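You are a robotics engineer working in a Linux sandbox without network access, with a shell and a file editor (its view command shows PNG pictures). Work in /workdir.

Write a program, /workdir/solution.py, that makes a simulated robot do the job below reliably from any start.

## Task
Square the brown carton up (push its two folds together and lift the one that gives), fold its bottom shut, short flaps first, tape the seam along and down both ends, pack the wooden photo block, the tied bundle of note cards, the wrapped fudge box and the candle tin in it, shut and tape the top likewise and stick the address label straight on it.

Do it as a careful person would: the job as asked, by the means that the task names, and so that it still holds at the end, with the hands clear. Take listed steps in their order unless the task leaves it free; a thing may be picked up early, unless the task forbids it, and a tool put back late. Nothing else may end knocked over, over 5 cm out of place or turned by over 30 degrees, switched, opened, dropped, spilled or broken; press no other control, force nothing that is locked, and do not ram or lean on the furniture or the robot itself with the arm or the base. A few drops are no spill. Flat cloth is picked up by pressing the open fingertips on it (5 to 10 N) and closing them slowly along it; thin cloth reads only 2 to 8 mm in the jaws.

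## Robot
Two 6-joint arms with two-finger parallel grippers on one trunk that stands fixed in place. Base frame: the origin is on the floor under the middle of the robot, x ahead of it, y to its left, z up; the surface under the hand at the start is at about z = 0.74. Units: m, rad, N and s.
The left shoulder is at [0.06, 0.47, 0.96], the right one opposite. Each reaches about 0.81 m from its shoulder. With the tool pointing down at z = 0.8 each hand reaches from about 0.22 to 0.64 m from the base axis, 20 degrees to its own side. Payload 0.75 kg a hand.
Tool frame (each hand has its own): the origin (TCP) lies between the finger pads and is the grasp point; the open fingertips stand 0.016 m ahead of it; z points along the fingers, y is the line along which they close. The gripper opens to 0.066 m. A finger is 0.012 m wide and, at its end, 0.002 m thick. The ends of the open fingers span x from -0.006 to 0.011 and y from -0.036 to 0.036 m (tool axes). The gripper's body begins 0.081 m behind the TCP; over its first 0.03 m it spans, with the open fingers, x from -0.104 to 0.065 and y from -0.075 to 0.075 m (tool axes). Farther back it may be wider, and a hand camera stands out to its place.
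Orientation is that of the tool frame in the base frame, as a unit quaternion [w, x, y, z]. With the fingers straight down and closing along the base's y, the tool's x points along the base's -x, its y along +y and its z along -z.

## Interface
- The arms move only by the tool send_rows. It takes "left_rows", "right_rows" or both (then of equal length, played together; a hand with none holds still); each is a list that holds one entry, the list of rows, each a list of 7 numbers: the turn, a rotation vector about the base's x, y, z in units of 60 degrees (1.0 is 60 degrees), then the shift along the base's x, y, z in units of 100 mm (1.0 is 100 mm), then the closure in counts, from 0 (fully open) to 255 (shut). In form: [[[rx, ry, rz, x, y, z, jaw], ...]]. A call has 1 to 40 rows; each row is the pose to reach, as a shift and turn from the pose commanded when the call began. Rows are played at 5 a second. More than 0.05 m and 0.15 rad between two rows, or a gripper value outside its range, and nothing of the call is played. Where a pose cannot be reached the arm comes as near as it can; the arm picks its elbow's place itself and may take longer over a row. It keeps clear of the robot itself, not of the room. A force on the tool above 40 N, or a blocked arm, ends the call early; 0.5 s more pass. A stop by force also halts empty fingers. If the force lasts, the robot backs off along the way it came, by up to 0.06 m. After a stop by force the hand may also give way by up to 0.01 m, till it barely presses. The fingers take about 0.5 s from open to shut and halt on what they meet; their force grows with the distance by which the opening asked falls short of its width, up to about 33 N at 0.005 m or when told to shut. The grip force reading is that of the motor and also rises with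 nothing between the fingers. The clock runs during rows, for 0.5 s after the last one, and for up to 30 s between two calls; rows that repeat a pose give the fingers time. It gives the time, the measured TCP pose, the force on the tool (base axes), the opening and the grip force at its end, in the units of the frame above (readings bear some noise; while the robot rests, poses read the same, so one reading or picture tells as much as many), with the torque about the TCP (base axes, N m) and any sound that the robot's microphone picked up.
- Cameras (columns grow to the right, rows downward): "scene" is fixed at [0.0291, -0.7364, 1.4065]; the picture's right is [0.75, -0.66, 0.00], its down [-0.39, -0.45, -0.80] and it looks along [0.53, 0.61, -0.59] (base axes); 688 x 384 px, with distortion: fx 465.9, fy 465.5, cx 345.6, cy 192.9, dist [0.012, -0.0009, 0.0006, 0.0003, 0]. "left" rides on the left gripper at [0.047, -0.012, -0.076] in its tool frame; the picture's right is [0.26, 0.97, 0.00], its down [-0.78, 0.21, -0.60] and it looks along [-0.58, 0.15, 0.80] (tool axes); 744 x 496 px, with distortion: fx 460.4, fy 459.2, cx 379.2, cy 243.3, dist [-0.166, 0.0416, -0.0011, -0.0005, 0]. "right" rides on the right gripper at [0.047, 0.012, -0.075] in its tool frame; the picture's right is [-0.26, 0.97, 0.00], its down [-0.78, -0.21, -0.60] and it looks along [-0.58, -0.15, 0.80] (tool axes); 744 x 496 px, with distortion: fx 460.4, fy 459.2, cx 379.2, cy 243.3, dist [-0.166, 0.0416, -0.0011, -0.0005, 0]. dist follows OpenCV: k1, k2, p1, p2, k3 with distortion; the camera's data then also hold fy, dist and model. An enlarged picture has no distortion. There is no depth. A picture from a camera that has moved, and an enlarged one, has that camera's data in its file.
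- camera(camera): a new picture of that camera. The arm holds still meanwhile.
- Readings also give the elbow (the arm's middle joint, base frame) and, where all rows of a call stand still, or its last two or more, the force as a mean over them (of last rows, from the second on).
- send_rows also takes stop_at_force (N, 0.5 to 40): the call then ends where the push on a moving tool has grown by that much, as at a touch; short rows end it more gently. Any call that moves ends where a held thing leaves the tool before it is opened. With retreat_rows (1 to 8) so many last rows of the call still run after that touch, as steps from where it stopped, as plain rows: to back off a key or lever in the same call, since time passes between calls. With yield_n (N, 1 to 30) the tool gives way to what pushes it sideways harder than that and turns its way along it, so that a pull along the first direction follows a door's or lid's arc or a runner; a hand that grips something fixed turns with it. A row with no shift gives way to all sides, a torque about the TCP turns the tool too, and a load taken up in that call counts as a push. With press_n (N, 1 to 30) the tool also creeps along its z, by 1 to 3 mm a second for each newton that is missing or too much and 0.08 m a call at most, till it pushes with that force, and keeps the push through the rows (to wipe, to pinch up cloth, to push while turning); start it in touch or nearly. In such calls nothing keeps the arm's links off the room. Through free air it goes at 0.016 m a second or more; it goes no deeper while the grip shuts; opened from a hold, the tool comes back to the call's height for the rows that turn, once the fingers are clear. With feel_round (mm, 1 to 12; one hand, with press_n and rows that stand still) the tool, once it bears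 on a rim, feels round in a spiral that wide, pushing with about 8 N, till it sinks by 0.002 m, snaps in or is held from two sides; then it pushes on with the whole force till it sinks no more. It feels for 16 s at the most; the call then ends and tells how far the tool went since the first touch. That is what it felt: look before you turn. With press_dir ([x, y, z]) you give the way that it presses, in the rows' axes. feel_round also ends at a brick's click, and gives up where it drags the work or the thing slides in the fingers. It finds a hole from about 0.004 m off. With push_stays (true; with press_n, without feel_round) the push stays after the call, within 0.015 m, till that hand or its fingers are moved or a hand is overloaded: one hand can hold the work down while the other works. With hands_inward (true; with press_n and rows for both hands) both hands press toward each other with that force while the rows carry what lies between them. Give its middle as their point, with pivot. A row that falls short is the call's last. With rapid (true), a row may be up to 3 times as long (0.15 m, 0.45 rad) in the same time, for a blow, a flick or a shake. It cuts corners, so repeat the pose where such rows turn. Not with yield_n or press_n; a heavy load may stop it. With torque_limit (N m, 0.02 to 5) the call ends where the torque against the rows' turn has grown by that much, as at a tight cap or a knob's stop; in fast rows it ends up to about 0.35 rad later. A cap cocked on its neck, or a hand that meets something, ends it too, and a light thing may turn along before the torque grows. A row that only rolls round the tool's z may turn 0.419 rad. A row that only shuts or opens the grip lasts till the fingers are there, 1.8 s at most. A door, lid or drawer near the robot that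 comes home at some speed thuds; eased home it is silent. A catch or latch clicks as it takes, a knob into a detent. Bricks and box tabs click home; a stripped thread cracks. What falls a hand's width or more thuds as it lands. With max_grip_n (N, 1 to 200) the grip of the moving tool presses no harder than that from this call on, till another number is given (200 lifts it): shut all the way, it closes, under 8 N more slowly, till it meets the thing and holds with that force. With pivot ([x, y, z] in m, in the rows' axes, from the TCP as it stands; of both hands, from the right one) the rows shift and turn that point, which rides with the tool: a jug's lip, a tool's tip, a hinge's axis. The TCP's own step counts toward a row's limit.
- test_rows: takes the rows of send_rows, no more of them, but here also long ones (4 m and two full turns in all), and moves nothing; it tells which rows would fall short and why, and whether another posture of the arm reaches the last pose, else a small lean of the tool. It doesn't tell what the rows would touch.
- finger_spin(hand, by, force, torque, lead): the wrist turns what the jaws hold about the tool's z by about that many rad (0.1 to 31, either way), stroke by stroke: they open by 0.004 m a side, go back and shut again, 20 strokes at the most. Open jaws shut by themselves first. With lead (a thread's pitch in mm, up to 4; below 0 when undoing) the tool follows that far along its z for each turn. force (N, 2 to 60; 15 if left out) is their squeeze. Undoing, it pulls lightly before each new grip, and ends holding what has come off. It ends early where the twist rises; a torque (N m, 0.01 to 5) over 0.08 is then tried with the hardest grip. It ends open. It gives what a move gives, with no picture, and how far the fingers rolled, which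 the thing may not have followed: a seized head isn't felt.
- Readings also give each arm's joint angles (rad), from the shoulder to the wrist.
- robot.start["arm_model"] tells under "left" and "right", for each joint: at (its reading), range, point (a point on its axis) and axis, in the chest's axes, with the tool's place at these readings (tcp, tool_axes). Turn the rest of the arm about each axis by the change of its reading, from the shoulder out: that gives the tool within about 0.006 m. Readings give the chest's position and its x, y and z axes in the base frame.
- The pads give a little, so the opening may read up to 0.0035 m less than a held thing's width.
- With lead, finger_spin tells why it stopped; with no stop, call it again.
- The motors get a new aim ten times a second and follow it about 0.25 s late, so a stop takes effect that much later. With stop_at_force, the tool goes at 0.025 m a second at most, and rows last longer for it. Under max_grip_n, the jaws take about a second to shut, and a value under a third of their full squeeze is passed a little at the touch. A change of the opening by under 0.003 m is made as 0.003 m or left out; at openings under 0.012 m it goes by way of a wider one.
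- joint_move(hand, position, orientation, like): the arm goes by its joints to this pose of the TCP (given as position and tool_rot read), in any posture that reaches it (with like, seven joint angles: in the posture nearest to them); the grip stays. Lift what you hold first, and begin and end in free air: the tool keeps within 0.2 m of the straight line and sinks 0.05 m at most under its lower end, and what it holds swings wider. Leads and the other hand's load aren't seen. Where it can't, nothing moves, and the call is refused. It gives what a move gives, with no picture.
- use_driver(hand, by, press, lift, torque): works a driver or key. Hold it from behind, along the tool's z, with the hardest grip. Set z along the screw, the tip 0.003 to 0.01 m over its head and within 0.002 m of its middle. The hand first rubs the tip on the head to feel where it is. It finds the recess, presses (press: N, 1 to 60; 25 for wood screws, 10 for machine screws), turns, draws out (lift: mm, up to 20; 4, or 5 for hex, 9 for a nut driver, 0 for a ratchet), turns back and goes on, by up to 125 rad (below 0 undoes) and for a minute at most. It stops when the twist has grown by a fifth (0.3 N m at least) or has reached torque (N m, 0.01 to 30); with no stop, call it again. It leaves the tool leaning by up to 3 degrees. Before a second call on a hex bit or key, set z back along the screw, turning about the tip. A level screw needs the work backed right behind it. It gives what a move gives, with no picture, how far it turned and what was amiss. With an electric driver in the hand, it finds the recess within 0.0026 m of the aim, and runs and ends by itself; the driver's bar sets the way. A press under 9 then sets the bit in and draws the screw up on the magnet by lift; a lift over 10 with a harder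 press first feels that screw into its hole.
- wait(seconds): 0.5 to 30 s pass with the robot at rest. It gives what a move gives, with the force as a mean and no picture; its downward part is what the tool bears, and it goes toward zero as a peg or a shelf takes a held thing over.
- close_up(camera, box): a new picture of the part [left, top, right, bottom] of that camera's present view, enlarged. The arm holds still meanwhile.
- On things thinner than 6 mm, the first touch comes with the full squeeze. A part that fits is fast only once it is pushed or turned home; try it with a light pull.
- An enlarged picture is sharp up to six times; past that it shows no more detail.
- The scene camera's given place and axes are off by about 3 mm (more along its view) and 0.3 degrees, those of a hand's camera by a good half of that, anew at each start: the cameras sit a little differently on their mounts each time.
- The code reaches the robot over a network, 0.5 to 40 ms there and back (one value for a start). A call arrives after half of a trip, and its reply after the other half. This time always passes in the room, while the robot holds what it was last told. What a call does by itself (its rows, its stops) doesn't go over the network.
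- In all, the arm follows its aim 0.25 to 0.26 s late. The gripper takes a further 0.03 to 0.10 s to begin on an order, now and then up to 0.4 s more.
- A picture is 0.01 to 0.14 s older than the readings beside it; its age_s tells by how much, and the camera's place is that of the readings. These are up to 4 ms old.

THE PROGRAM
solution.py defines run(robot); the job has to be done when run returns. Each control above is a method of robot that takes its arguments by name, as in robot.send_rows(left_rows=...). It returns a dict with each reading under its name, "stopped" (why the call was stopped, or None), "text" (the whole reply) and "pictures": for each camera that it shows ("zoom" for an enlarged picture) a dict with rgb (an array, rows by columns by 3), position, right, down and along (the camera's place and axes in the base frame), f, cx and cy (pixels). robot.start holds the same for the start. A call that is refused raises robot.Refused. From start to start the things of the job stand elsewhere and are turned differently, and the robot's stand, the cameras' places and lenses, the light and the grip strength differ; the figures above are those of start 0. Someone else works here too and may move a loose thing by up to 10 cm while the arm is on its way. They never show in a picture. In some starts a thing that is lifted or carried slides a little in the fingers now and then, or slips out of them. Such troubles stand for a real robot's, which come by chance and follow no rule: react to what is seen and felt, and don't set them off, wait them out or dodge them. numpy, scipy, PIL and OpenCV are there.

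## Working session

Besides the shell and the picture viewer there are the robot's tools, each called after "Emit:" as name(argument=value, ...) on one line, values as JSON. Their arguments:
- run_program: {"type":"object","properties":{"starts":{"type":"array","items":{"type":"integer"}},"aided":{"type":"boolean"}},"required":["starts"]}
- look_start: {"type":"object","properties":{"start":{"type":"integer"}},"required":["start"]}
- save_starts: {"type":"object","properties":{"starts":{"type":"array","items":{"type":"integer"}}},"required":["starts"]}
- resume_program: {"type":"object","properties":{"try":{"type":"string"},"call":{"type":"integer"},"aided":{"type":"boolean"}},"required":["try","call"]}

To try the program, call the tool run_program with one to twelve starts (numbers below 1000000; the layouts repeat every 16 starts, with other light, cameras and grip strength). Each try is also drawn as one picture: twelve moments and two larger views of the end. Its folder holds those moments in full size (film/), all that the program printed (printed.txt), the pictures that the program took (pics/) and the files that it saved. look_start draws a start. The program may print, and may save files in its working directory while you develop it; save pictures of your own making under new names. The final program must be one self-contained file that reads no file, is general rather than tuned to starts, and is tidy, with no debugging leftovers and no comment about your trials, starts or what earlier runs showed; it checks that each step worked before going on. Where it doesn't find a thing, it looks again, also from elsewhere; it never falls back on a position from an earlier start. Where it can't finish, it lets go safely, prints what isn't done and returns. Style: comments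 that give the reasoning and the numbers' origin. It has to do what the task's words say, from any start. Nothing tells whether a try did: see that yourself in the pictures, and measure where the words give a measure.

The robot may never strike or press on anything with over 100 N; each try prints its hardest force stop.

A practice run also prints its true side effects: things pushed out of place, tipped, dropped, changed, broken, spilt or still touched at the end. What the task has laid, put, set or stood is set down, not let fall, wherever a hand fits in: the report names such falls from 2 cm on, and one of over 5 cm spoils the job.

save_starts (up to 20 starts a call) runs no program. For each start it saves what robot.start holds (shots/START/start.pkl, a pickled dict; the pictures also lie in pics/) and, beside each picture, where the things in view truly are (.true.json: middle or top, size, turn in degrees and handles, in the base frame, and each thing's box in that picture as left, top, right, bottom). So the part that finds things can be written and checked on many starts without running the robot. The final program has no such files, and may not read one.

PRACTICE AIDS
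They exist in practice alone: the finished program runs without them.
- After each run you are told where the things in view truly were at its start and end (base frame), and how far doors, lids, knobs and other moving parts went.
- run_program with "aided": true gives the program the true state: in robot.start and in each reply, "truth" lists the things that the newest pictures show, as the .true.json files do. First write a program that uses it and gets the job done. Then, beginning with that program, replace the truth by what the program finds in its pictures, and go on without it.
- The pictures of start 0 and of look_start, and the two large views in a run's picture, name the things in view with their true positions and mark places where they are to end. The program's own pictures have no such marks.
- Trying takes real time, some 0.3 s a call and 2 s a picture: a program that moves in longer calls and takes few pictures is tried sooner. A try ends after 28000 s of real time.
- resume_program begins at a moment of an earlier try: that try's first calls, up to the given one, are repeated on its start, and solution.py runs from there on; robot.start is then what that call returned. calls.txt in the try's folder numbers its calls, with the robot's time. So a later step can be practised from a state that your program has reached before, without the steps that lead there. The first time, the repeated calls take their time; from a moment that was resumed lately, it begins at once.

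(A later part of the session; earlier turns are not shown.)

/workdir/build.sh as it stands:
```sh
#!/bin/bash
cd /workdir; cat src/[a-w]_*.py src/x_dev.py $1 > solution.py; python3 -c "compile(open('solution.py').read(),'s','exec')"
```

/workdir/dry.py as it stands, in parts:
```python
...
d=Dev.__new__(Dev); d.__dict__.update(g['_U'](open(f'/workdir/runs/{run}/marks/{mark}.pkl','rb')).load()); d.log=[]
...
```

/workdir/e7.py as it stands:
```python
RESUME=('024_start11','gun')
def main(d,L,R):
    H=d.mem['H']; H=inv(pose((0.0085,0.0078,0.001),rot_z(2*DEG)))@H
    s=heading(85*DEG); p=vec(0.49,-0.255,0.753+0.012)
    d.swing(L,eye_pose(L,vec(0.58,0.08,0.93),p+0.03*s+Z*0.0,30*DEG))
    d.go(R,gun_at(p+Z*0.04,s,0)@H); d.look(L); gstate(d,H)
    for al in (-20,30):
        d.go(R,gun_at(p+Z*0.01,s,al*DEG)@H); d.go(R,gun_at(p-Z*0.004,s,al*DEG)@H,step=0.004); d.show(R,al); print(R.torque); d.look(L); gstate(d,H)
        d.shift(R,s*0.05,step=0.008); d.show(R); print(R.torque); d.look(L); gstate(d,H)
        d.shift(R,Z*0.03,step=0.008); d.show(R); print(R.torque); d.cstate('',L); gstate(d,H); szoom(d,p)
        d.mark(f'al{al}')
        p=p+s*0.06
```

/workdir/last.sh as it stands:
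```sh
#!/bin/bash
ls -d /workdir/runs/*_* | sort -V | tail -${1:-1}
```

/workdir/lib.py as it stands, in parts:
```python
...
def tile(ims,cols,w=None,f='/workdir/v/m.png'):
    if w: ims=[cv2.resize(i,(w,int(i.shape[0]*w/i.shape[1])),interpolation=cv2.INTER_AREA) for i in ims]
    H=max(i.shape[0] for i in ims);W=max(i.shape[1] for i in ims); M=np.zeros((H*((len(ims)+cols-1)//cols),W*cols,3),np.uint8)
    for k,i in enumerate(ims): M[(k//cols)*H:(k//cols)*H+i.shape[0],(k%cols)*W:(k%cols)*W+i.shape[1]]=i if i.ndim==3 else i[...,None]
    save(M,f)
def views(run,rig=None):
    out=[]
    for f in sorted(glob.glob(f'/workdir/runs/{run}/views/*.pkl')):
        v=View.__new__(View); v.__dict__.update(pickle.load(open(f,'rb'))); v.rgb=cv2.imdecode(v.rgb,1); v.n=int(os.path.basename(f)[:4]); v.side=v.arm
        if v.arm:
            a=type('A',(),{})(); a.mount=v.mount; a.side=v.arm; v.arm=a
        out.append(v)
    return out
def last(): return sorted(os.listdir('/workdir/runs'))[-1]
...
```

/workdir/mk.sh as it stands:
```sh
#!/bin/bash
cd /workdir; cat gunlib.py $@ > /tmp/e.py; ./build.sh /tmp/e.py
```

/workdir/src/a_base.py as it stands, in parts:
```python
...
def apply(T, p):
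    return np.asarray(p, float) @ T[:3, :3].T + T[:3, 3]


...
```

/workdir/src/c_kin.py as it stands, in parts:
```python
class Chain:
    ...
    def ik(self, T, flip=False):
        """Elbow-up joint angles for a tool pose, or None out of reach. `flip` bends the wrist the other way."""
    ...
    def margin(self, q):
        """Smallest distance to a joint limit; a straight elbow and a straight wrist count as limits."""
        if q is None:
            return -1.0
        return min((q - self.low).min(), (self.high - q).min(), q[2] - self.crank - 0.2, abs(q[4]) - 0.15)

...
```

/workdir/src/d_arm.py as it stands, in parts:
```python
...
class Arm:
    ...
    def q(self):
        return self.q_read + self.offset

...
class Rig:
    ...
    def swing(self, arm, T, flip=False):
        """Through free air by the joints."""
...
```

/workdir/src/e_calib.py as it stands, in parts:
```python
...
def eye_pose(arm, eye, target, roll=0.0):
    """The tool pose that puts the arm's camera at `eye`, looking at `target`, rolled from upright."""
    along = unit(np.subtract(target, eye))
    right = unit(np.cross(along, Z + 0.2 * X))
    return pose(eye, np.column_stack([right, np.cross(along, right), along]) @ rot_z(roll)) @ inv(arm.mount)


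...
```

Emit:
resume_program(try="024_start11", call=50, aided=true)

```text
start 11: the program ran to its end; ended at 64 s after 0 calls; force stops 0; side effects: parcel gun is still touched; picture: runs/025_start11/film.png
truly, at the start (base frame, m): brown carton middle [0.48, -0.063, 0.742], turned -69.0 degrees; wooden photo block middle [0.357, 0.183, 0.752], turned -88.0 degrees; brown carton inside top [0.441, -0.078, 0.813], turned -69.0 degrees; tied bundle of note cards middle [0.498, 0.123, 0.75], turned -100.0 degrees; wrapped fudge box middle [0.344, 0.267, 0.757], turned 54.0 degrees; candle tin middle [0.491, 0.306, 0.757], turned -110.0 degrees; address label middle [0.602, 0.214, 0.815], turned -98.0 degrees; brown carton left bottom flap middle [0.395, -0.064, 0.748], turned to 0.0 degrees (shut 90.0, open 0.0); brown carton front bottom flap middle [0.402, -0.093, 0.742], turned to 0.0 degrees (shut 90.0, open 0.0); brown carton left wall middle [0.469, -0.035, 0.748], turned to 2.0 degrees (shut 90.0, open 0.0); label feeder middle [0.628, 0.21, 0.777], turned -98.0 degrees; brown carton back bottom flap middle [0.452, -0.224, 0.751], turned to 0.0 degrees (shut 90.0, open 0.0); brown carton back wall middle [0.53, -0.194, 0.751], turned to 178.0 degrees (shut 90.0, open 0.0); brown carton left top flap middle [0.544, -0.007, 0.748], turned to 0.0 degrees (shut 90.0, open 0.0); brown carton front top flap middle [0.559, -0.034, 0.742], turned to 0.0 degrees (shut 90.0, open 0.0)
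truly, at the end (base frame, m): wooden photo block middle [0.357, 0.183, 0.752], turned -88.0 degrees; brown carton inside top [0.441, -0.078, 0.813], turned -69.0 degrees; tied bundle of note cards middle [0.498, 0.123, 0.75], turned -100.0 degrees; wrapped fudge box middle [0.344, 0.267, 0.757], turned 54.0 degrees; candle tin middle [0.491, 0.306, 0.757], turned -110.0 degrees; address label middle [0.602, 0.214, 0.815], turned -98.0 degrees; red tape gun middle [0.32, -0.567, 0.95], turned -83.0 degrees; brown carton front bottom flap middle [0.402, -0.093, 0.742], turned to 0.0 degrees (shut 90.0, open 0.0); brown carton left bottom flap middle [0.395, -0.064, 0.748], turned to 0.0 degrees (shut 90.0, open 0.0); brown carton back bottom flap middle [0.452, -0.224, 0.751], turned to 0.0 degrees (shut 90.0, open 0.0); brown carton left wall middle [0.469, -0.035, 0.748], turned to 2.0 degrees (shut 90.0, open 0.0); brown carton back wall middle [0.53, -0.194, 0.751], turned to 178.0 degrees (shut 90.0, open 0.0); brown carton front top flap middle [0.559, -0.034, 0.742], turned to 0.0 degrees (shut 90.0, open 0.0); brown carton left top flap middle [0.544, -0.007, 0.748], turned to 0.0 degrees (shut 90.0, open 0.0); brown carton back top flap middle [0.608, -0.164, 0.751], turned to 0.0 degrees (shut 90.0, open 0.0); carton leaflet middle [0.774, -0.107, 0.873], turned -92.0 degrees
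truly, parts that move: brown carton left bottom flap turns from 90 (shut) to 0 (open) degrees: 0 at the start, 0 to 0 on the way, 0 at the end; brown carton front bottom flap turns from 90 (shut) to 0 (open) degrees: 0 at the start, 0 to 0 on the way, 0 at the end; brown carton left wall turns from 90 (shut) to 0 (open) degrees: 2 at the start, 2 to 2 on the way, 2 at the end; brown carton back bottom flap turns from 90 (shut) to 0 (open) degrees: 0 at the start, 0 to 0 on the way, 0 at the end; brown carton back wall turns from 90 (shut) to 0 (open) degrees: 178 at the start, 178 to 178 on the way, 178 at the end; brown carton left top flap turns from 90 (shut) to 0 (open) degrees: 0 at the start, 0 to 0 on the way, 0 at the end; brown carton front top flap turns from 90 (shut) to 0 (open) degrees: 0 at the start, 0 to 0 on the way, 0 at the end; brown carton right bottom flap turns from 90 (shut) to 0 (open) degrees: -0 at the start, -0 to -0 on the way, -0 at the end
```

```bash
cd /workdir; cat $(./last.sh)/out.txt | cut -c1-1500; rm v/m.png; python3 -c "
from lib import *
tile([v.rgb for v in views(last())[1:]],4,480)"
```

```text
Traceback (most recent call last):
  File "solution.py", line 654, in run
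    try: main(d,d.left,d.right)
         ~~~~^^^^^^^^^^^^^^^^^^
  File "solution.py", line 694, in main
    d.swing(L,eye_pose(L,vec(0.58,0.08,0.93),p+0.03*s+Z*0.0,30*DEG))
    ~~~~~~~^^^^^^^^^^^^^^^^^^^^^^^^^^^^^^^^^^^^^^^^^^^^^^^^^^^^^^^^^
  File "solution.py", line 373, in swing
    return self.play({arm: self.by_joints(arm, T)})
                           ~~~~~~~~~~~~~~^^^^^^^^
  File "solution.py", line 366, in by_joints
    raise Failed(f"the {arm.side} arm can't reach {np.round(T[:3, 3], 3)}")
<run_path>.Failed: the left arm can't reach [0.556 0.001 0.895]
Traceback (most recent call last):
  File "<string>", line 3, in <module>
    tile([v.rgb for v in views(last())[1:]],4,480)
    ~~~~^^^^^^^^^^^^^^^^^^^^^^^^^^^^^^^^^^^^^^^^^^
  File "/workdir/lib.py", line 13, in tile
    H=max(i.shape[0] for i in ims);W=max(i.shape[1] for i in ims); M=np.zeros((H*((len(ims)+cols-1)//cols),W*cols,3),np.uint8)
ValueError: max() iterable argument is empty
```

View /workdir/v/m.png

```text
The path /workdir/v/m.png does not exist. Please provide a valid path.
```

```bash
cd /workdir; cat >> gunlib.py <<'EOF'
def peek(d,a,eye,tgt,zmin=0.84):
    rng=np.random.default_rng(0); best=None
    for k in range(1500):
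        e=eye+rng.normal(0,1,3)*0.1*k/1500; r=rng.uniform(-2,2); T=eye_pose(a,e,tgt,r); q=a.chain.ik(T)
        if a.chain.margin(q)<0.15 or abs(q[3])>2.3: continue
        Hp=apply(T,[(0,0,0.02),(-0.11,0,-0.12),(0.06,0,-0.09),(0,.08,-.09),(0,-.08,-.09)])
        if Hp[:,2].min()<zmin or Hp[:,0].max()>0.62: continue
        c=np.linalg.norm(e-eye)+0.02*abs(r)
        if best is None or c<best[0]: best=(c,T)
    d.swing(a,best[1])
EOF
sed -i 's/d.swing(L,eye_pose(L,vec(0.58,0.08,0.93),p+0.03\*s+Z\*0.0,30\*DEG))/peek(d,L,vec(0.58,0.1,0.93),p+0.03*s)/' e7.py; ./mk.sh e7.py; python3 dry.py
```

```text
dry ok
```

```bash
cd /workdir; ls; cat e7.py; cat gunlib.py; cat src/x_dev.py
```

```text
build.sh
dry.py
dv.py
e1.py
e2.py
e3.py
e4.py
e5.py
e6.py
e7.py
fit.py
g.py
gunlib.py
last.sh
lib.py
mk.sh
mont.py
orth.py
pics
runs
sfm.py
shots
solution.py
src
start0
stiff.py
v
RESUME=('024_start11','gun')
def main(d,L,R):
    H=d.mem['H']; H=inv(pose((0.0085,0.0078,0.001),rot_z(2*DEG)))@H
    s=heading(85*DEG); p=vec(0.49,-0.255,0.753+0.012)
    peek(d,L,vec(0.58,0.1,0.93),p+0.03*s)
    d.go(R,gun_at(p+Z*0.04,s,0)@H); d.look(L); gstate(d,H)
    for al in (-20,30):
        d.go(R,gun_at(p+Z*0.01,s,al*DEG)@H); d.go(R,gun_at(p-Z*0.004,s,al*DEG)@H,step=0.004); d.show(R,al); print(R.torque); d.look(L); gstate(d,H)
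        d.shift(R,s*0.05,step=0.008); d.show(R); print(R.torque); d.look(L); gstate(d,H)
        d.shift(R,Z*0.03,step=0.008); d.show(R); print(R.torque); d.cstate('',L); gstate(d,H); szoom(d,p)
        d.mark(f'al{al}')
        p=p+s*0.06
def gun_frame(d):
    g=d.truth['red tape gun']; return pose(g['centre'],rot_z(g['yaw']*DEG))@pose((0.1455,-0.0475,0))
def gun_grip(tilt,u=-0.191,depth=0.021):
    # tool pose in the gun frame; the tips reach `depth` below the handle's middle
    z=vec(math.sin(tilt),0,-math.cos(tilt)); return at_tip(vec(u,0.031,0)+z*depth/math.cos(tilt),aim(z,Y))
def gun_at(p,s,alpha):
    # roller centre p, travel along s (horizontal), contact angle alpha against a level surface
    u=-Z*math.cos(alpha)+s*math.sin(alpha); w=np.cross(s,-Z); return pose(p,np.column_stack([u,np.cross(w,u),w]))
def szoom(d,p,half=60):
    u=View(d.mem['scene']).project(p); u=np.clip(u,(half,half*.56),(688-half,384-half*.56)); return d.zoom(None,[u[0]-half,u[1]-half*.56,u[0]+half,u[1]+half*.56])
def gstate(d,H=None):
    g=d.now.get('red tape gun')
    if not g: return print('   gun unseen')
    out=''
    if H is not None:
        G=d.right.pose@inv(H); out=f"centre err(uvw) {np.round((apply(inv(G),g['centre'])-(-0.1455,0.0475,0))*1e3,1)} handle err {np.round((apply(inv(G),g['handles'][0])-(-0.2388,0.031,0))*1e3,1)}"
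    print('   gun',g['centre'],g['yaw'],g['tilt'],out,[k for k in d.now if 'tape' in k])
def stand_up(G,H,top,yaw1,to):
    P=[]; yaw0=math.atan2(G[1,0],G[0,0]); grip=(G@H)[:3,3]
    for th in np.arange(3,top+1,3)*DEG:
        Rm=rot_z(yaw0+(yaw1-yaw0)*min(1,th/(50*DEG)))@rot_y(th); F=pose((0,0,0),Rm); p=grip+(to-grip)*th/(top*DEG)-(F@H)[:3,3]; p[2]=TABLE-apply(F,(0.008,0,-0.029))[2]
        P.append(pose(p,Rm)@H)
    return P
def peek(d,a,eye,tgt,zmin=0.84):
    rng=np.random.default_rng(0); best=None
    for k in range(1500):
        e=eye+rng.normal(0,1,3)*0.1*k/1500; r=rng.uniform(-2,2); T=eye_pose(a,e,tgt,r); q=a.chain.ik(T)
        if a.chain.margin(q)<0.15 or abs(q[3])>2.3: continue
        Hp=apply(T,[(0,0,0.02),(-0.11,0,-0.12),(0.06,0,-0.09),(0,.08,-.09),(0,-.08,-.09)])
        if Hp[:,2].min()<zmin or Hp[:,0].max()>0.62: continue
        c=np.linalg.norm(e-eye)+0.02*abs(r)
        if best is None or c<best[0]: best=(c,T)
    d.swing(a,best[1])


import pickle, builtins, os, time, traceback
from PIL import Image
np.set_printoptions(suppress=True,precision=4,linewidth=200)
_LOG=open('out.txt','w')
def print(*a): builtins.print(*a,file=_LOG,flush=True)
RESUME=None
class _P(pickle.Pickler):
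    def persistent_id(s,o): return o.__name__ if isinstance(o,type) and globals().get(o.__name__) is o and o.__module__=='<run_path>' else None
class _U(pickle.Unpickler):
    def persistent_load(s,n): return globals()[n]
class Dev(Rig):
    def __init__(s,robot):
        s.n=0; s.truth={}; s.now={}; s.log=[]; s.last=robot.start; s.marks={}; s.mem={}; s.npic=0
        Rig.__init__(s,robot); s.note(robot.start)
    def note(s,r):
        if r.get('truth'): s.now={t['name']:t for t in r['truth']}; s.truth.update(s.now)
    def call(s,name,**kw):
        r=Rig.call(s,name,**kw); s.n+=1; s.last=r; s.note(r)
        ex=[l for l in r['text'].split('\n') if not l.startswith(('left_','right_','chest','time','left joints','right joints','stops so far'))]
        if ex and name not in('camera','close_up'): print(f'  [{s.n}] !',[e[:230] for e in ex])
        if 'time' in r: s.t=r['time']
        s.log.append((s.n,name,{k:v for k,v in kw.items() if 'rows' not in k},[(a.pose,a.goal,a.force,a.width) for a in s.arms],r.get('truth')))
        return r
    def placed(s,view,source):
        v=Rig.placed(s,view,source); d=dict(v.__dict__); d['arm']=source and source.side; d['truth']=s.now; d['mount']=source and source.mount
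        d['hands']=[(a.q.copy(),a.width) for a in s.arms]
        d['rgb']=cv2.imencode('.png',v.rgb)[1]; os.makedirs('views',exist_ok=True); pickle.dump(d,open(f'views/{s.n:04d}.pkl','wb')); return v
    def show(s,a,tag=''):
        e=rotvec(a.pose[:3,:3]@a.goal[:3,:3].T)/DEG
        print(f"[{s.n}] {tag} {a.side[0]} tip={np.round(a.tip,4)} lag={np.round(a.lag*1000,1)} rot={np.round(e,1)} F={a.force} w={a.width}")
    def mark(s,name):
        st={k:v for k,v in s.__dict__.items() if k not in('robot','log','marks','last')}
        os.makedirs('marks',exist_ok=True); f=open(f'marks/{name}.pkl','wb'); _P(f).dump(st); f.close(); print('== mark',name,'call',s.n)
    def cstate(s,tag='',src=None):
        v=s.look(src); c=s.now.get('brown carton')
        print(f'[{s.n}]',tag,c and (c['centre'],c['yaw'],c['tilt']),{k[13:].replace(' flap','').replace('bottom','b').replace('top','t'):t['now'] for k,t in sorted(s.now.items()) if 'now' in t and 'carton' in k}); return v
def run(robot):
    if RESUME:
        d=Dev.__new__(Dev); d.__dict__.update(_U(open(f'/workdir/runs/{RESUME[0]}/marks/{RESUME[1]}.pkl','rb')).load()); d.robot=robot; d.log=[]; d.last=robot.start
        for a in d.arms: a.astray=getattr(a,'astray',False)
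    else: d=Dev(robot)
    try: main(d,d.left,d.right)
    except Exception: print(traceback.format_exc())
    finally: pickle.dump(d.log,open('log.pkl','wb'))
def cframe(d):
    c=d.truth['brown carton']; c0=np.array(c['centre']); c0[2]=0.74
    ex=heading(c['yaw']*DEG); return c0,ex,np.cross(Z,ex)
def touch(d,arms,dirn=-Z,step=0.002,most=20):
    todo=list(arms)
    for k in range(most):
        d.play({a:[shifted(a.goal,dirn*step)] for a in todo})
        for a in list(todo):
            if a.lag@-dirn>0.004: todo.remove(a); d.show(a,'touch')
        if not todo: break
```

```bash
cd /workdir; cat src/a_base.py src/b_cam.py src/c_kin.py src/d_arm.py
```

```text
import itertools
import math

import numpy as np
import cv2
from scipy.linalg import block_diag
from scipy.optimize import least_squares
from scipy.spatial.transform import Rotation

X, Y, Z = np.eye(3)
DEG = math.pi / 180
SIDES = ("left", "right")
TABLE = 0.74
OPEN, SHUT = 0, 255


class Failed(Exception):
    """A step did not work out."""


def vec(*a):
    return np.array(a, float)


def unit(v):
    v = np.asarray(v, float)
    return v / (np.linalg.norm(v) + 1e-12)


def rot(axis, angle=None):
    """Rotation matrix from an axis and angle, or from a rotation vector."""
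    v = np.asarray(axis, float) if angle is None else unit(axis) * angle
    return cv2.Rodrigues(v.reshape(3, 1).copy())[0]


def rot_y(a):
    c, s = math.cos(a), math.sin(a)
    return np.array([[c, 0, s], [0, 1, 0], [-s, 0, c]])


def rot_z(a):
    c, s = math.cos(a), math.sin(a)
    return np.array([[c, -s, 0], [s, c, 0], [0, 0, 1]])


def rotvec(R):
    return Rotation.from_matrix(R).as_rotvec()


def pose(p=(0, 0, 0), R=None):
    T = np.eye(4)
    T[:3, 3] = p
    if R is not None:
        T[:3, :3] = R
    return T


def inv(T):
    return pose(-T[:3, :3].T @ T[:3, 3], T[:3, :3].T)


def apply(T, p):
    return np.asarray(p, float) @ T[:3, :3].T + T[:3, 3]


def shifted(T, d):
    return pose(T[:3, 3] + d, T[:3, :3])


def turned(T, axis, angle, about):
    """The pose T after a turn about a line through the point `about`."""
    R = rot(axis, angle)
    return pose(about + R @ (T[:3, 3] - about), R @ T[:3, :3])


def aim(z, y):
    """Tool axes with the fingers along z, closing as nearly along y as that allows."""
    z = unit(z)
    x = unit(np.cross(y, z))
    return np.column_stack([x, np.cross(z, x), z])


def blend(A, B, s):
    R = rot(rotvec(B[:3, :3] @ A[:3, :3].T) * s) @ A[:3, :3]
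    return pose(A[:3, 3] + s * (B[:3, 3] - A[:3, 3]), R)


def gap(A, B):
    """Distance and angle between two poses."""
    return np.linalg.norm(B[:3, 3] - A[:3, 3]), np.linalg.norm(rotvec(B[:3, :3] @ A[:3, :3].T))


def line(A, B, step=0.025, turn=0.1):
    """Poses from A (left out) to B in even steps."""
    d, a = gap(A, B)
    n = max(1, math.ceil(d / step), math.ceil(a / turn))
    return [blend(A, B, (i + 1) / n) for i in range(n)]


def wrap(a, period=2 * math.pi):
    return (a + period / 2) % period - period / 2


def heading(a):
    return vec(math.cos(a), math.sin(a), 0)


class View:
    """One picture with its camera."""

    def __init__(self, pic):
        self.rgb = np.ascontiguousarray(pic["rgb"])
        self.h, self.w = self.rgb.shape[:2]
        axes = np.column_stack([pic["right"], pic["down"], pic["along"]])
        u, _, vt = np.linalg.svd(axes)
        self.T = pose(pic["position"], u @ vt)
        self.K = np.array([[pic["f"], 0, pic["cx"]], [0, pic.get("fy", pic["f"]), pic["cy"]], [0, 0, 1.0]])
        self.dist = np.array(pic.get("dist", np.zeros(5)), float)

    def project(self, pts, T=None):
        T = self.T if T is None else T
        c = (np.asarray(pts, float) - T[:3, 3]) @ T[:3, :3]
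        depth = np.maximum(c[..., 2], 1e-3)
        x, y = c[..., 0] / depth, c[..., 1] / depth
        r2 = np.minimum(x * x + y * y, 2.0)
        k1, k2, p1, p2, k3 = self.dist
        s = 1 + r2 * (k1 + r2 * (k2 + r2 * k3))
        xd = x * s + 2 * p1 * x * y + p2 * (r2 + 2 * x * x)
        yd = y * s + p1 * (r2 + 2 * y * y) + 2 * p2 * x * y
        return np.stack([self.K[0, 0] * xd + self.K[0, 2], self.K[1, 1] * yd + self.K[1, 2]], -1)

    def rays(self, uv):
        n = cv2.undistortPointsIter(np.asarray(uv, float).reshape(-1, 1, 2), self.K, self.dist, None, None,
                                    (cv2.TERM_CRITERIA_COUNT, 20, 0)).reshape(-1, 2)
        return np.c_[n, np.ones(len(n))] @ self.T[:3, :3].T

    def on_level(self, uv, z):
        d = self.rays(uv)
        return self.T[:3, 3] + d * ((z - self.T[2, 3]) / np.minimum(d[:, 2], -1e-3))[:, None]


class Chain:
    """Kinematics of one arm. Joint signs are those of the right arm; the left one's rolls are mirrored."""

    def __init__(self, model, chest, side):
        pts = np.array(model["point"], float)
        self.shoulder = pts[1] + chest
        self.sign = vec(1, 1, 1, 1, 1, 1) if side == "right" else vec(-1, 1, 1, -1, 1, -1)
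        self.upper = np.linalg.norm(pts[3] - pts[1])
        self.fore = np.linalg.norm(pts[5] - pts[3])
        self.hand = np.linalg.norm(np.array(model["tcp"]) - pts[5])
        self.crank = math.acos((pts[3] - pts[1])[2] / self.upper) - model["at"][1]
        limits = np.delete(np.array(model["range"], float), 2, 0)
        self.low, self.high = limits[:, 0], limits[:, 1]

    def links(self, q):
        """Elbow, wrist, the tool's pose and the six joint axes."""
        R1 = rot_z(q[0])
        elbow = self.shoulder + (R1 @ rot_y(q[1] + self.crank))[:, 2] * self.upper
        R3 = R1 @ rot_y(q[1] + q[2])
        wrist = elbow + R3[:, 2] * self.fore
        R4 = R3 @ rot_z(q[3])
        R6 = R4 @ rot_y(q[4]) @ rot_z(q[5])
        axes = np.array([Z, R1[:, 1], R1[:, 1], R3[:, 2], R4[:, 1], R6[:, 2]])
        return elbow, wrist, pose(wrist + R6[:, 2] * self.hand, R6), axes

    def fk(self, q):
        return self.links(q)[2]

    def ik(self, T, flip=False):
        """Elbow-up joint angles for a tool pose, or None out of reach. `flip` bends the wrist the other way."""
        d = T[:3, 3] - T[:3, 2] * self.hand - self.shoulder
        q1, r, far = math.atan2(d[1], d[0]), math.hypot(d[0], d[1]), math.sqrt(d @ d)
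        c = (far ** 2 - self.upper ** 2 - self.fore ** 2) / (2 * self.upper * self.fore)
        if abs(c) > 1:
            return None
        bend = math.acos(c)
        q2 = math.atan2(r, d[2]) - math.atan2(self.fore * math.sin(bend), self.upper + self.fore * c) - self.crank
        q3 = bend + self.crank
        W = (rot_z(q1) @ rot_y(q2 + q3)).T @ T[:3, :3]
        q4, q5, q6 = math.atan2(W[1, 2], W[0, 2]), math.acos(max(-1, min(1, W[2, 2]))), math.atan2(W[2, 1], -W[2, 0])
        return vec(q1, q2, q3, wrap(q4 + math.pi), -q5, wrap(q6 + math.pi)) if flip else vec(q1, q2, q3, q4, q5, q6)

    def margin(self, q):
        """Smallest distance to a joint limit; a straight elbow and a straight wrist count as limits."""
        if q is None:
            return -1.0
        return min((q - self.low).min(), (self.high - q).min(), q[2] - self.crank - 0.2, abs(q[4]) - 0.15)

    def weight_torques(self, q, load=0.0, at=(0, 0, 0)):
        """Joint torques from gravity, with rough link masses for an arm of this size and a load in the hand."""
        elbow, wrist, T, axes = self.links(q)
        joints = np.array([self.shoulder, self.shoulder, elbow, wrist, wrist, wrist])
        lumps = [(0.8, 0.3 * self.shoulder + 0.7 * elbow, 2), (1.1, (elbow + wrist) / 2, 3),
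                 (1.0, apply(T, (-0.008, 0, -0.125)), 6), (load, apply(T, at), 6)]
        torque = np.zeros(6)
        for mass, p, n in lumps:
            arm = p - joints[:n]
            torque[:n] += 9.81 * mass * (axes[:n, 1] * arm[:, 0] - axes[:n, 0] * arm[:, 1])
        return torque


# A soft joint comes to rest short of its aim: by its friction (rad, against the way it last moved) and by its
# share of the weight (rad per N m). Both are this arm type's figures, from commanded against read angles.
FRICTION_LAG = vec(4.3, 11.0, 9.3, 3.5, 2.7, 5.5) * 1e-3
WEIGHT_LAG = vec(0.0, 2.0, 2.1, 12.0, 7.7, 0.0) * 1e-3
TIP = 0.016  # the fingertips stand this far ahead of the TCP


def at_tip(p, R):
    """The tool pose that puts the fingertips at p."""
    return pose(p - R[:, 2] * TIP, R)


def tip_of(T):
    return T[:3, 3] + T[:3, 2] * TIP


def quaternion(R):
    x, y, z, w = Rotation.from_matrix(R).as_quat()
    return [float(w), float(x), float(y), float(z)]


class Arm:
    """One arm. `read` and `cmd` are in the motors' terms; `pose` and `goal` are true poses in the room."""

    def __init__(self, side, start):
        self.side = side
        self.chain = Chain(start["arm_model"][side], np.array(start["chest position"]), side)
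        self.offset = np.zeros(6)  # true minus read joint angles, found by calibration
        self.way = np.zeros(6)  # -1..1: the way each joint last moved
        self.trim = np.zeros(6)  # what settling has added to the command
        self.load, self.load_at = 0.0, np.zeros(3)
        self.jaw = OPEN
        self.astray = False  # the robot's commanded pose is known only roughly
        self.take(start)
        self.mount = inv(self.read) @ View(start["pictures"][side]).T
        self.rest()

    def take(self, reply):
        s = self.side
        w, x, y, z = reply[s + "_tool_rot"]
        self.read = pose(reply[s + "_position"], Rotation.from_quat([x, y, z, w]).as_matrix())
        joints = np.delete(np.array(reply[s + "_joint angles"]), 2) * self.chain.sign
        self.flip = joints[4] < 0
        q = self.chain.ik(self.read, self.flip)
        self.q_read = joints if q is None or np.abs(q - joints).max() > 0.02 else q
        self.force = np.array(reply[s + "_contact_force"])
        self.torque = np.array(reply[s + "_ft_torque"])
        self.width = reply[s + "_gripper_width"]

    @property
    def q(self):
        return self.q_read + self.offset

    @property
    def pose(self):
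        return self.chain.fk(self.q)

    @property
    def tip(self):
        return tip_of(self.pose)

    @property
    def lag(self):
        """How far the tool is from where it was sent."""
        return self.pose[:3, 3] - self.goal[:3, 3]

    def rest(self):
        """The commanded pose is the measured one, as at the start and after a stop."""
        self.cmd, self.goal, self.q_goal = self.read.copy(), self.pose, self.q
        self.way, self.trim = np.zeros(6), np.zeros(6)

    def reaches(self, T, margin=0.05):
        q = self.chain.ik(T, self.flip)
        return q is not None and self.chain.margin(q - self.offset) > margin

    def command(self, T):
        """The motor angles to ask for so that the tool comes to rest at the true pose T."""
        q = self.chain.ik(T, self.flip)
        if q is None or self.chain.margin(q - self.offset) < -0.1:
            raise Failed(f"the {self.side} arm can't reach {np.round(T[:3, 3], 3)}")
        self.way = np.clip(self.way + (q - self.q_goal) / 0.003, -1, 1)
        self.trim *= np.exp(-np.abs(q - self.q_goal) / 0.1)
        self.goal, self.q_goal = T, q
        sag = WEIGHT_LAG * self.chain.weight_torques(q, self.load, self.load_at)
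        q = q - self.offset - sag + FRICTION_LAG * self.way + self.trim
        return np.clip(q, self.chain.low + 0.01, self.chain.high - 0.01)


class Rig:
    """The robot: both arms, moved by true poses, and the cameras."""

    def __init__(self, robot):
        self.robot = robot
        self.left, self.right = self.arms = [Arm(side, robot.start) for side in SIDES]
        self.scene_fix = np.eye(4)  # from the scene camera's given pose to its calibrated one

    def call(self, name, **args):
        reply = getattr(self.robot, name)(**args)
        if "left_position" in reply:
            for arm in self.arms:
                arm.take(reply)
        return reply

    def play(self, paths, jaws=None, **options):
        """Move arms along lists of true poses, together. Returns False if the call was stopped."""
        count = max(len(p) for p in paths.values())
        jaws = {arm: (jaws or {}).get(arm, arm.jaw) for arm in paths}
        steps = []
        last = {arm: arm.cmd for arm in paths}
        for i in range(count):
            to = {arm: arm.chain.fk(arm.command(p[min(i, len(p) - 1)])) for arm, p in paths.items()}
            # A row may be 0.05 m and 0.15 rad long.
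            n = max(len(line(last[arm], to[arm], 0.048, 0.145)) for arm in paths)
            steps += [{arm: blend(last[arm], to[arm], (k + 1) / n) for arm in paths} for k in range(n)]
            last = to
        for i in range(0, len(steps), 40):
            args = {}
            for arm in paths:
                rows = [np.r_[rotvec(s[arm][:3, :3] @ arm.cmd[:3, :3].T) / (60 * DEG),
                              (s[arm][:3, 3] - arm.cmd[:3, 3]) * 10, jaws[arm]].tolist() for s in steps[i:i + 40]]
                args[arm.side + "_rows"] = [rows]
            reply = self.call("send_rows", **args, **options)
            for arm in paths:
                arm.cmd, arm.jaw = steps[i:i + 40][-1][arm], jaws[arm]
            if not self.went_well(reply, paths):
                return False
        return True

    def went_well(self, reply, moved):
        if reply["stopped"] and "now the measured one" in reply["text"]:
            for arm in self.arms:
                arm.rest()
        elif reply["stopped"] or "out of reach" in reply["text"]:
            for arm in moved:
                arm.rest()
                arm.astray = True
        else:
            return True
        return False

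    def go(self, arm, *poses, step=0.025, turn=0.1, jaw=None, **options):
        """Straight lines through the poses."""
        path = []
        for T in poses:
            path += line(path[-1] if path else arm.goal, T, step, turn)
        return self.play({arm: path}, None if jaw is None else {arm: jaw}, **options)

    def both(self, left, right, step=0.025, turn=0.1, jaws=None, **options):
        goals = dict(zip(self.arms, (left, right)))
        n = max(len(line(arm.goal, T, step, turn)) for arm, T in goals.items())
        return self.play({arm: [blend(arm.goal, T, (i + 1) / n) for i in range(n)] for arm, T in goals.items()},
                         jaws, **options)

    def shift(self, arm, d, **options):
        return self.go(arm, shifted(arm.goal, d), **options)

    def grip(self, arm, jaw, **options):
        return self.play({arm: [arm.goal]}, {arm: jaw}, **options)

    def by_joints(self, arm, T):
        """Poses along the straight way in joint space, which keeps off the wrist's singular line."""
        q = arm.chain.ik(T, arm.flip)
        if q is None:
            raise Failed(f"the {arm.side} arm can't reach {np.round(T[:3, 3], 3)}")
        n = max(1, math.ceil(np.abs((q - arm.q_goal) * vec(2, 2, 2, 1, 1, 1)).max() / 0.11))
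        return [arm.chain.fk(arm.q_goal + (q - arm.q_goal) * (i + 1) / n) for i in range(n)]

    def swing(self, arm, T, flip=False):
        """Through free air by the joints."""
        if flip == arm.flip and not arm.astray:
            return self.play({arm: self.by_joints(arm, T)})
        # joint_move can bend the wrist the other way, and it sets the commanded pose anew.
        before, arm.flip = arm.flip, flip
        try:
            q = arm.command(T)
        finally:
            arm.flip = before
        arm.cmd, arm.astray = arm.chain.fk(q), False
        reply = self.call("joint_move", hand=arm.side, position=arm.cmd[:3, 3].tolist(),
                          orientation=quaternion(arm.cmd[:3, :3]), like=np.insert(q * arm.chain.sign, 2, 0).tolist())
        return self.went_well(reply, [arm])

    def settle(self, *arms, within=0.0015, tries=2):
        """In free air: trim the command until the readings say that the tool is at its goal."""
        for _ in range(tries):
            off = [arm for arm in arms if np.linalg.norm(arm.lag) > within]
            if not off:
                return
            for arm in off:
                miss = np.clip(arm.q_goal - arm.q, -0.04, 0.04)
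                # A joint that must turn back has to cross its friction band first.
                back = (miss * arm.way < 0) & (np.abs(miss) > 0.002)
                arm.trim += np.where(miss * arm.way < 0, 0, 0.8 * miss)
                arm.way = np.where(back, 0.8 * np.sign(miss), arm.way)
            self.play({arm: [arm.goal] for arm in off})

    def look(self, source):
        """A picture from an arm's camera or, with None, from the scene camera; its pose is the calibrated one."""
        name = source.side if source else "scene"
        return self.placed(View(self.call("camera", camera=name)["pictures"][name]), source)

    def zoom(self, source, box):
        reply = self.call("close_up", camera=source.side if source else "scene", box=[int(b) for b in box])
        return self.placed(View(reply["pictures"]["zoom"]), source)

    def placed(self, view, source):
        view.arm = source
        view.given = view.T
        if source:
            view.q_read, view.width = source.q_read.copy(), source.width
            view.T = source.pose @ source.mount
        else:
            view.T = self.scene_fix @ view.T
        return view
```

Emit:
resume_program(try="024_start11", call=50, aided=true)

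```text
start 11: the program ran to its end; ended at 84 s after 19 calls; force stops 0; side effects: parcel gun is still touched; picture: runs/026_start11/film.png
truly, at the start (base frame, m): brown carton middle [0.48, -0.063, 0.742], turned -69.0 degrees; wooden photo block middle [0.357, 0.183, 0.752], turned -88.0 degrees; brown carton inside top [0.441, -0.078, 0.813], turned -69.0 degrees; tied bundle of note cards middle [0.498, 0.123, 0.75], turned -100.0 degrees; wrapped fudge box middle [0.344, 0.267, 0.757], turned 54.0 degrees; candle tin middle [0.491, 0.306, 0.757], turned -110.0 degrees; address label middle [0.602, 0.214, 0.815], turned -98.0 degrees; brown carton left bottom flap middle [0.395, -0.064, 0.748], turned to 0.0 degrees (shut 90.0, open 0.0); brown carton front bottom flap middle [0.402, -0.093, 0.742], turned to 0.0 degrees (shut 90.0, open 0.0); brown carton left wall middle [0.469, -0.035, 0.748], turned to 2.0 degrees (shut 90.0, open 0.0); label feeder middle [0.628, 0.21, 0.777], turned -98.0 degrees; brown carton back bottom flap middle [0.452, -0.224, 0.751], turned to 0.0 degrees (shut 90.0, open 0.0); brown carton back wall middle [0.53, -0.194, 0.751], turned to 178.0 degrees (shut 90.0, open 0.0); brown carton left top flap middle [0.544, -0.007, 0.748], turned to 0.0 degrees (shut 90.0, open 0.0); brown carton front top flap middle [0.559, -0.034, 0.742], turned to 0.0 degrees (shut 90.0, open 0.0)
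truly, at the end (base frame, m): brown carton middle [0.48, -0.063, 0.742], turned -69.0 degrees; wooden photo block middle [0.357, 0.183, 0.752], turned -88.0 degrees; brown carton inside top [0.441, -0.078, 0.813], turned -69.0 degrees; tied bundle of note cards middle [0.498, 0.123, 0.75], turned -100.0 degrees; wrapped fudge box middle [0.344, 0.267, 0.757], turned 54.0 degrees; candle tin middle [0.491, 0.306, 0.757], turned -110.0 degrees; address label middle [0.602, 0.214, 0.815], turned -98.0 degrees; red tape gun middle [0.487, -0.265, 0.889], turned 85.0 degrees; brown carton left top flap middle [0.544, -0.007, 0.748], turned to 0.0 degrees (shut 90.0, open 0.0); brown carton front top flap middle [0.559, -0.034, 0.742], turned to 0.0 degrees (shut 90.0, open 0.0); brown carton left wall middle [0.469, -0.035, 0.748], turned to 2.0 degrees (shut 90.0, open 0.0); brown carton right bottom flap middle [0.466, -0.251, 0.744], turned to 0.4 degrees (shut 90.0, open 0.0); brown carton back bottom flap middle [0.451, -0.224, 0.751], turned to 0.0 degrees (shut 90.0, open 0.0); brown carton right wall middle [0.541, -0.223, 0.744], turned to 2.0 degrees (shut 90.0, open 0.0); brown carton back wall middle [0.53, -0.194, 0.751], turned to 178.0 degrees (shut 90.0, open 0.0); label feeder middle [0.628, 0.21, 0.777], turned -98.0 degrees
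truly, parts that move: brown carton left bottom flap turns from 90 (shut) to 0 (open) degrees: 0 at the start, 0 to 0 on the way, -0 at the end; brown carton front bottom flap turns from 90 (shut) to 0 (open) degrees: 0 at the start, 0 to 0 on the way, 0 at the end; brown carton left wall turns from 90 (shut) to 0 (open) degrees: 2 at the start, 2 to 2 on the way, 2 at the end; brown carton back bottom flap turns from 90 (shut) to 0 (open) degrees: 0 at the start, 0 to 0 on the way, 0 at the end; brown carton back wall turns from 90 (shut) to 0 (open) degrees: 178 at the start, 178 to 178 on the way, 178 at the end; brown carton left top flap turns from 90 (shut) to 0 (open) degrees: 0 at the start, 0 to 0 on the way, 0 at the end; brown carton front top flap turns from 90 (shut) to 0 (open) degrees: 0 at the start, 0 to 0 on the way, 0 at the end; brown carton back top flap turns from 90 (shut) to 0 (open) degrees: 0 at the start, -0.6 to 0 on the way, -0.6 at the end
```

```bash
cd /workdir; cat $(./last.sh)/out.txt; python3 -c "
from lib import *
tile([v.rgb for v in views(last())[1:]],4,480)"
```

```text
   gun [0.484, -0.303, 0.948] 97.0 90 centre err(uvw) [-0.6  1.3  1.7] handle err [-1.3  4.4  1.7] ['red tape gun']
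[55] -20 r tip=[ 0.5112 -0.2174  0.9575] lag=[-0.2 -0.3 -0.4] rot=[ 0.4  0.  -0. ] F=[-1.2 -2.4 -0.8] w=0.0217
[0.16 0.18 0.04]
   gun [0.489, -0.252, 0.914] -95.0 90 centre err(uvw) [0.2 2.3 1.1] handle err [-0.8  4.4  1.1] ['red tape gun']
[57]  r tip=[ 0.516  -0.1689  0.9574] lag=[ 0.3 -1.5 -0.5] rot=[-0.1  0.1 -0.2] F=[-3.6 -4.4 -0.3] w=0.0217
[ 0.13 -0.06 -0.01]
   gun [0.494, -0.203, 0.914] -96.0 90 centre err(uvw) [0.  1.5 0.8] handle err [-1.1  4.5  1. ] ['red tape gun']
[59]  r tip=[ 0.5163 -0.1674  0.9805] lag=[ 0.6 -0.1 -7.3] rot=[-0.3  0.5  0.1] F=[ 0.9  0.  -7.6] w=0.0217
[ 0.19 -0.14 -0.01]
[60]  None {'back b': 0.0, 'back t': -0.6, 'back wall': 178.0, 'front t': 0.0, 'left b': -0.0, 'left t': 0.0, 'left wall': 2.0}
   gun [0.494, -0.202, 0.938] -96.0 90 centre err(uvw) [-0.4  2.   0.9] handle err [-0.6  4.9  1.5] ['red tape gun']
== mark al-20 call 61
[63] 30 r tip=[ 0.502  -0.3207  0.9148] lag=[-0.3  0.9 -3. ] rot=[-0.6  0.5  0.3] F=[-2.7 -1.3 -0.6] w=0.0217
[-0.13  0.13  0.07]
   gun [0.482, -0.311, 0.862] 85.0 90 centre err(uvw) [-3.   1.6  2.3] handle err [-4.   4.2  2.2] ['red tape gun']
[65]  r tip=[ 0.5062 -0.2739  0.9149] lag=[-0.4 -1.9 -3. ] rot=[-0.6  0.2 -0.1] F=[-2.7 -3.9 -1.7] w=0.0217
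[-0.08 -0.11  0.02]
   gun [0.487, -0.264, 0.862] 84.0 90 centre err(uvw) [-2.9  1.5  1.8] handle err [-3.9  4.1  2. ] ['red tape gun']
[67]  r tip=[ 0.5059 -0.274   0.9422] lag=[-0.7 -2.  -5.5] rot=[-0.6  0.5 -0.3] F=[ 3.2  2.  -9. ] w=0.0217
[-0.09 -0.06  0.02]
[68]  ([0.48, -0.063, 0.742], -69.0, 0) {'back b': 0.0, 'back wall': 178.0, 'front t': 0.0, 'left t': 0.0, 'left wall': 2.0, 'right b': 0.4, 'right wall': 2.0}
   gun [0.487, -0.264, 0.889] 85.0 90 centre err(uvw) [-2.5  1.7  1.3] handle err [-3.5  4.3  1.9] ['red tape gun']
== mark al30 call 69
```

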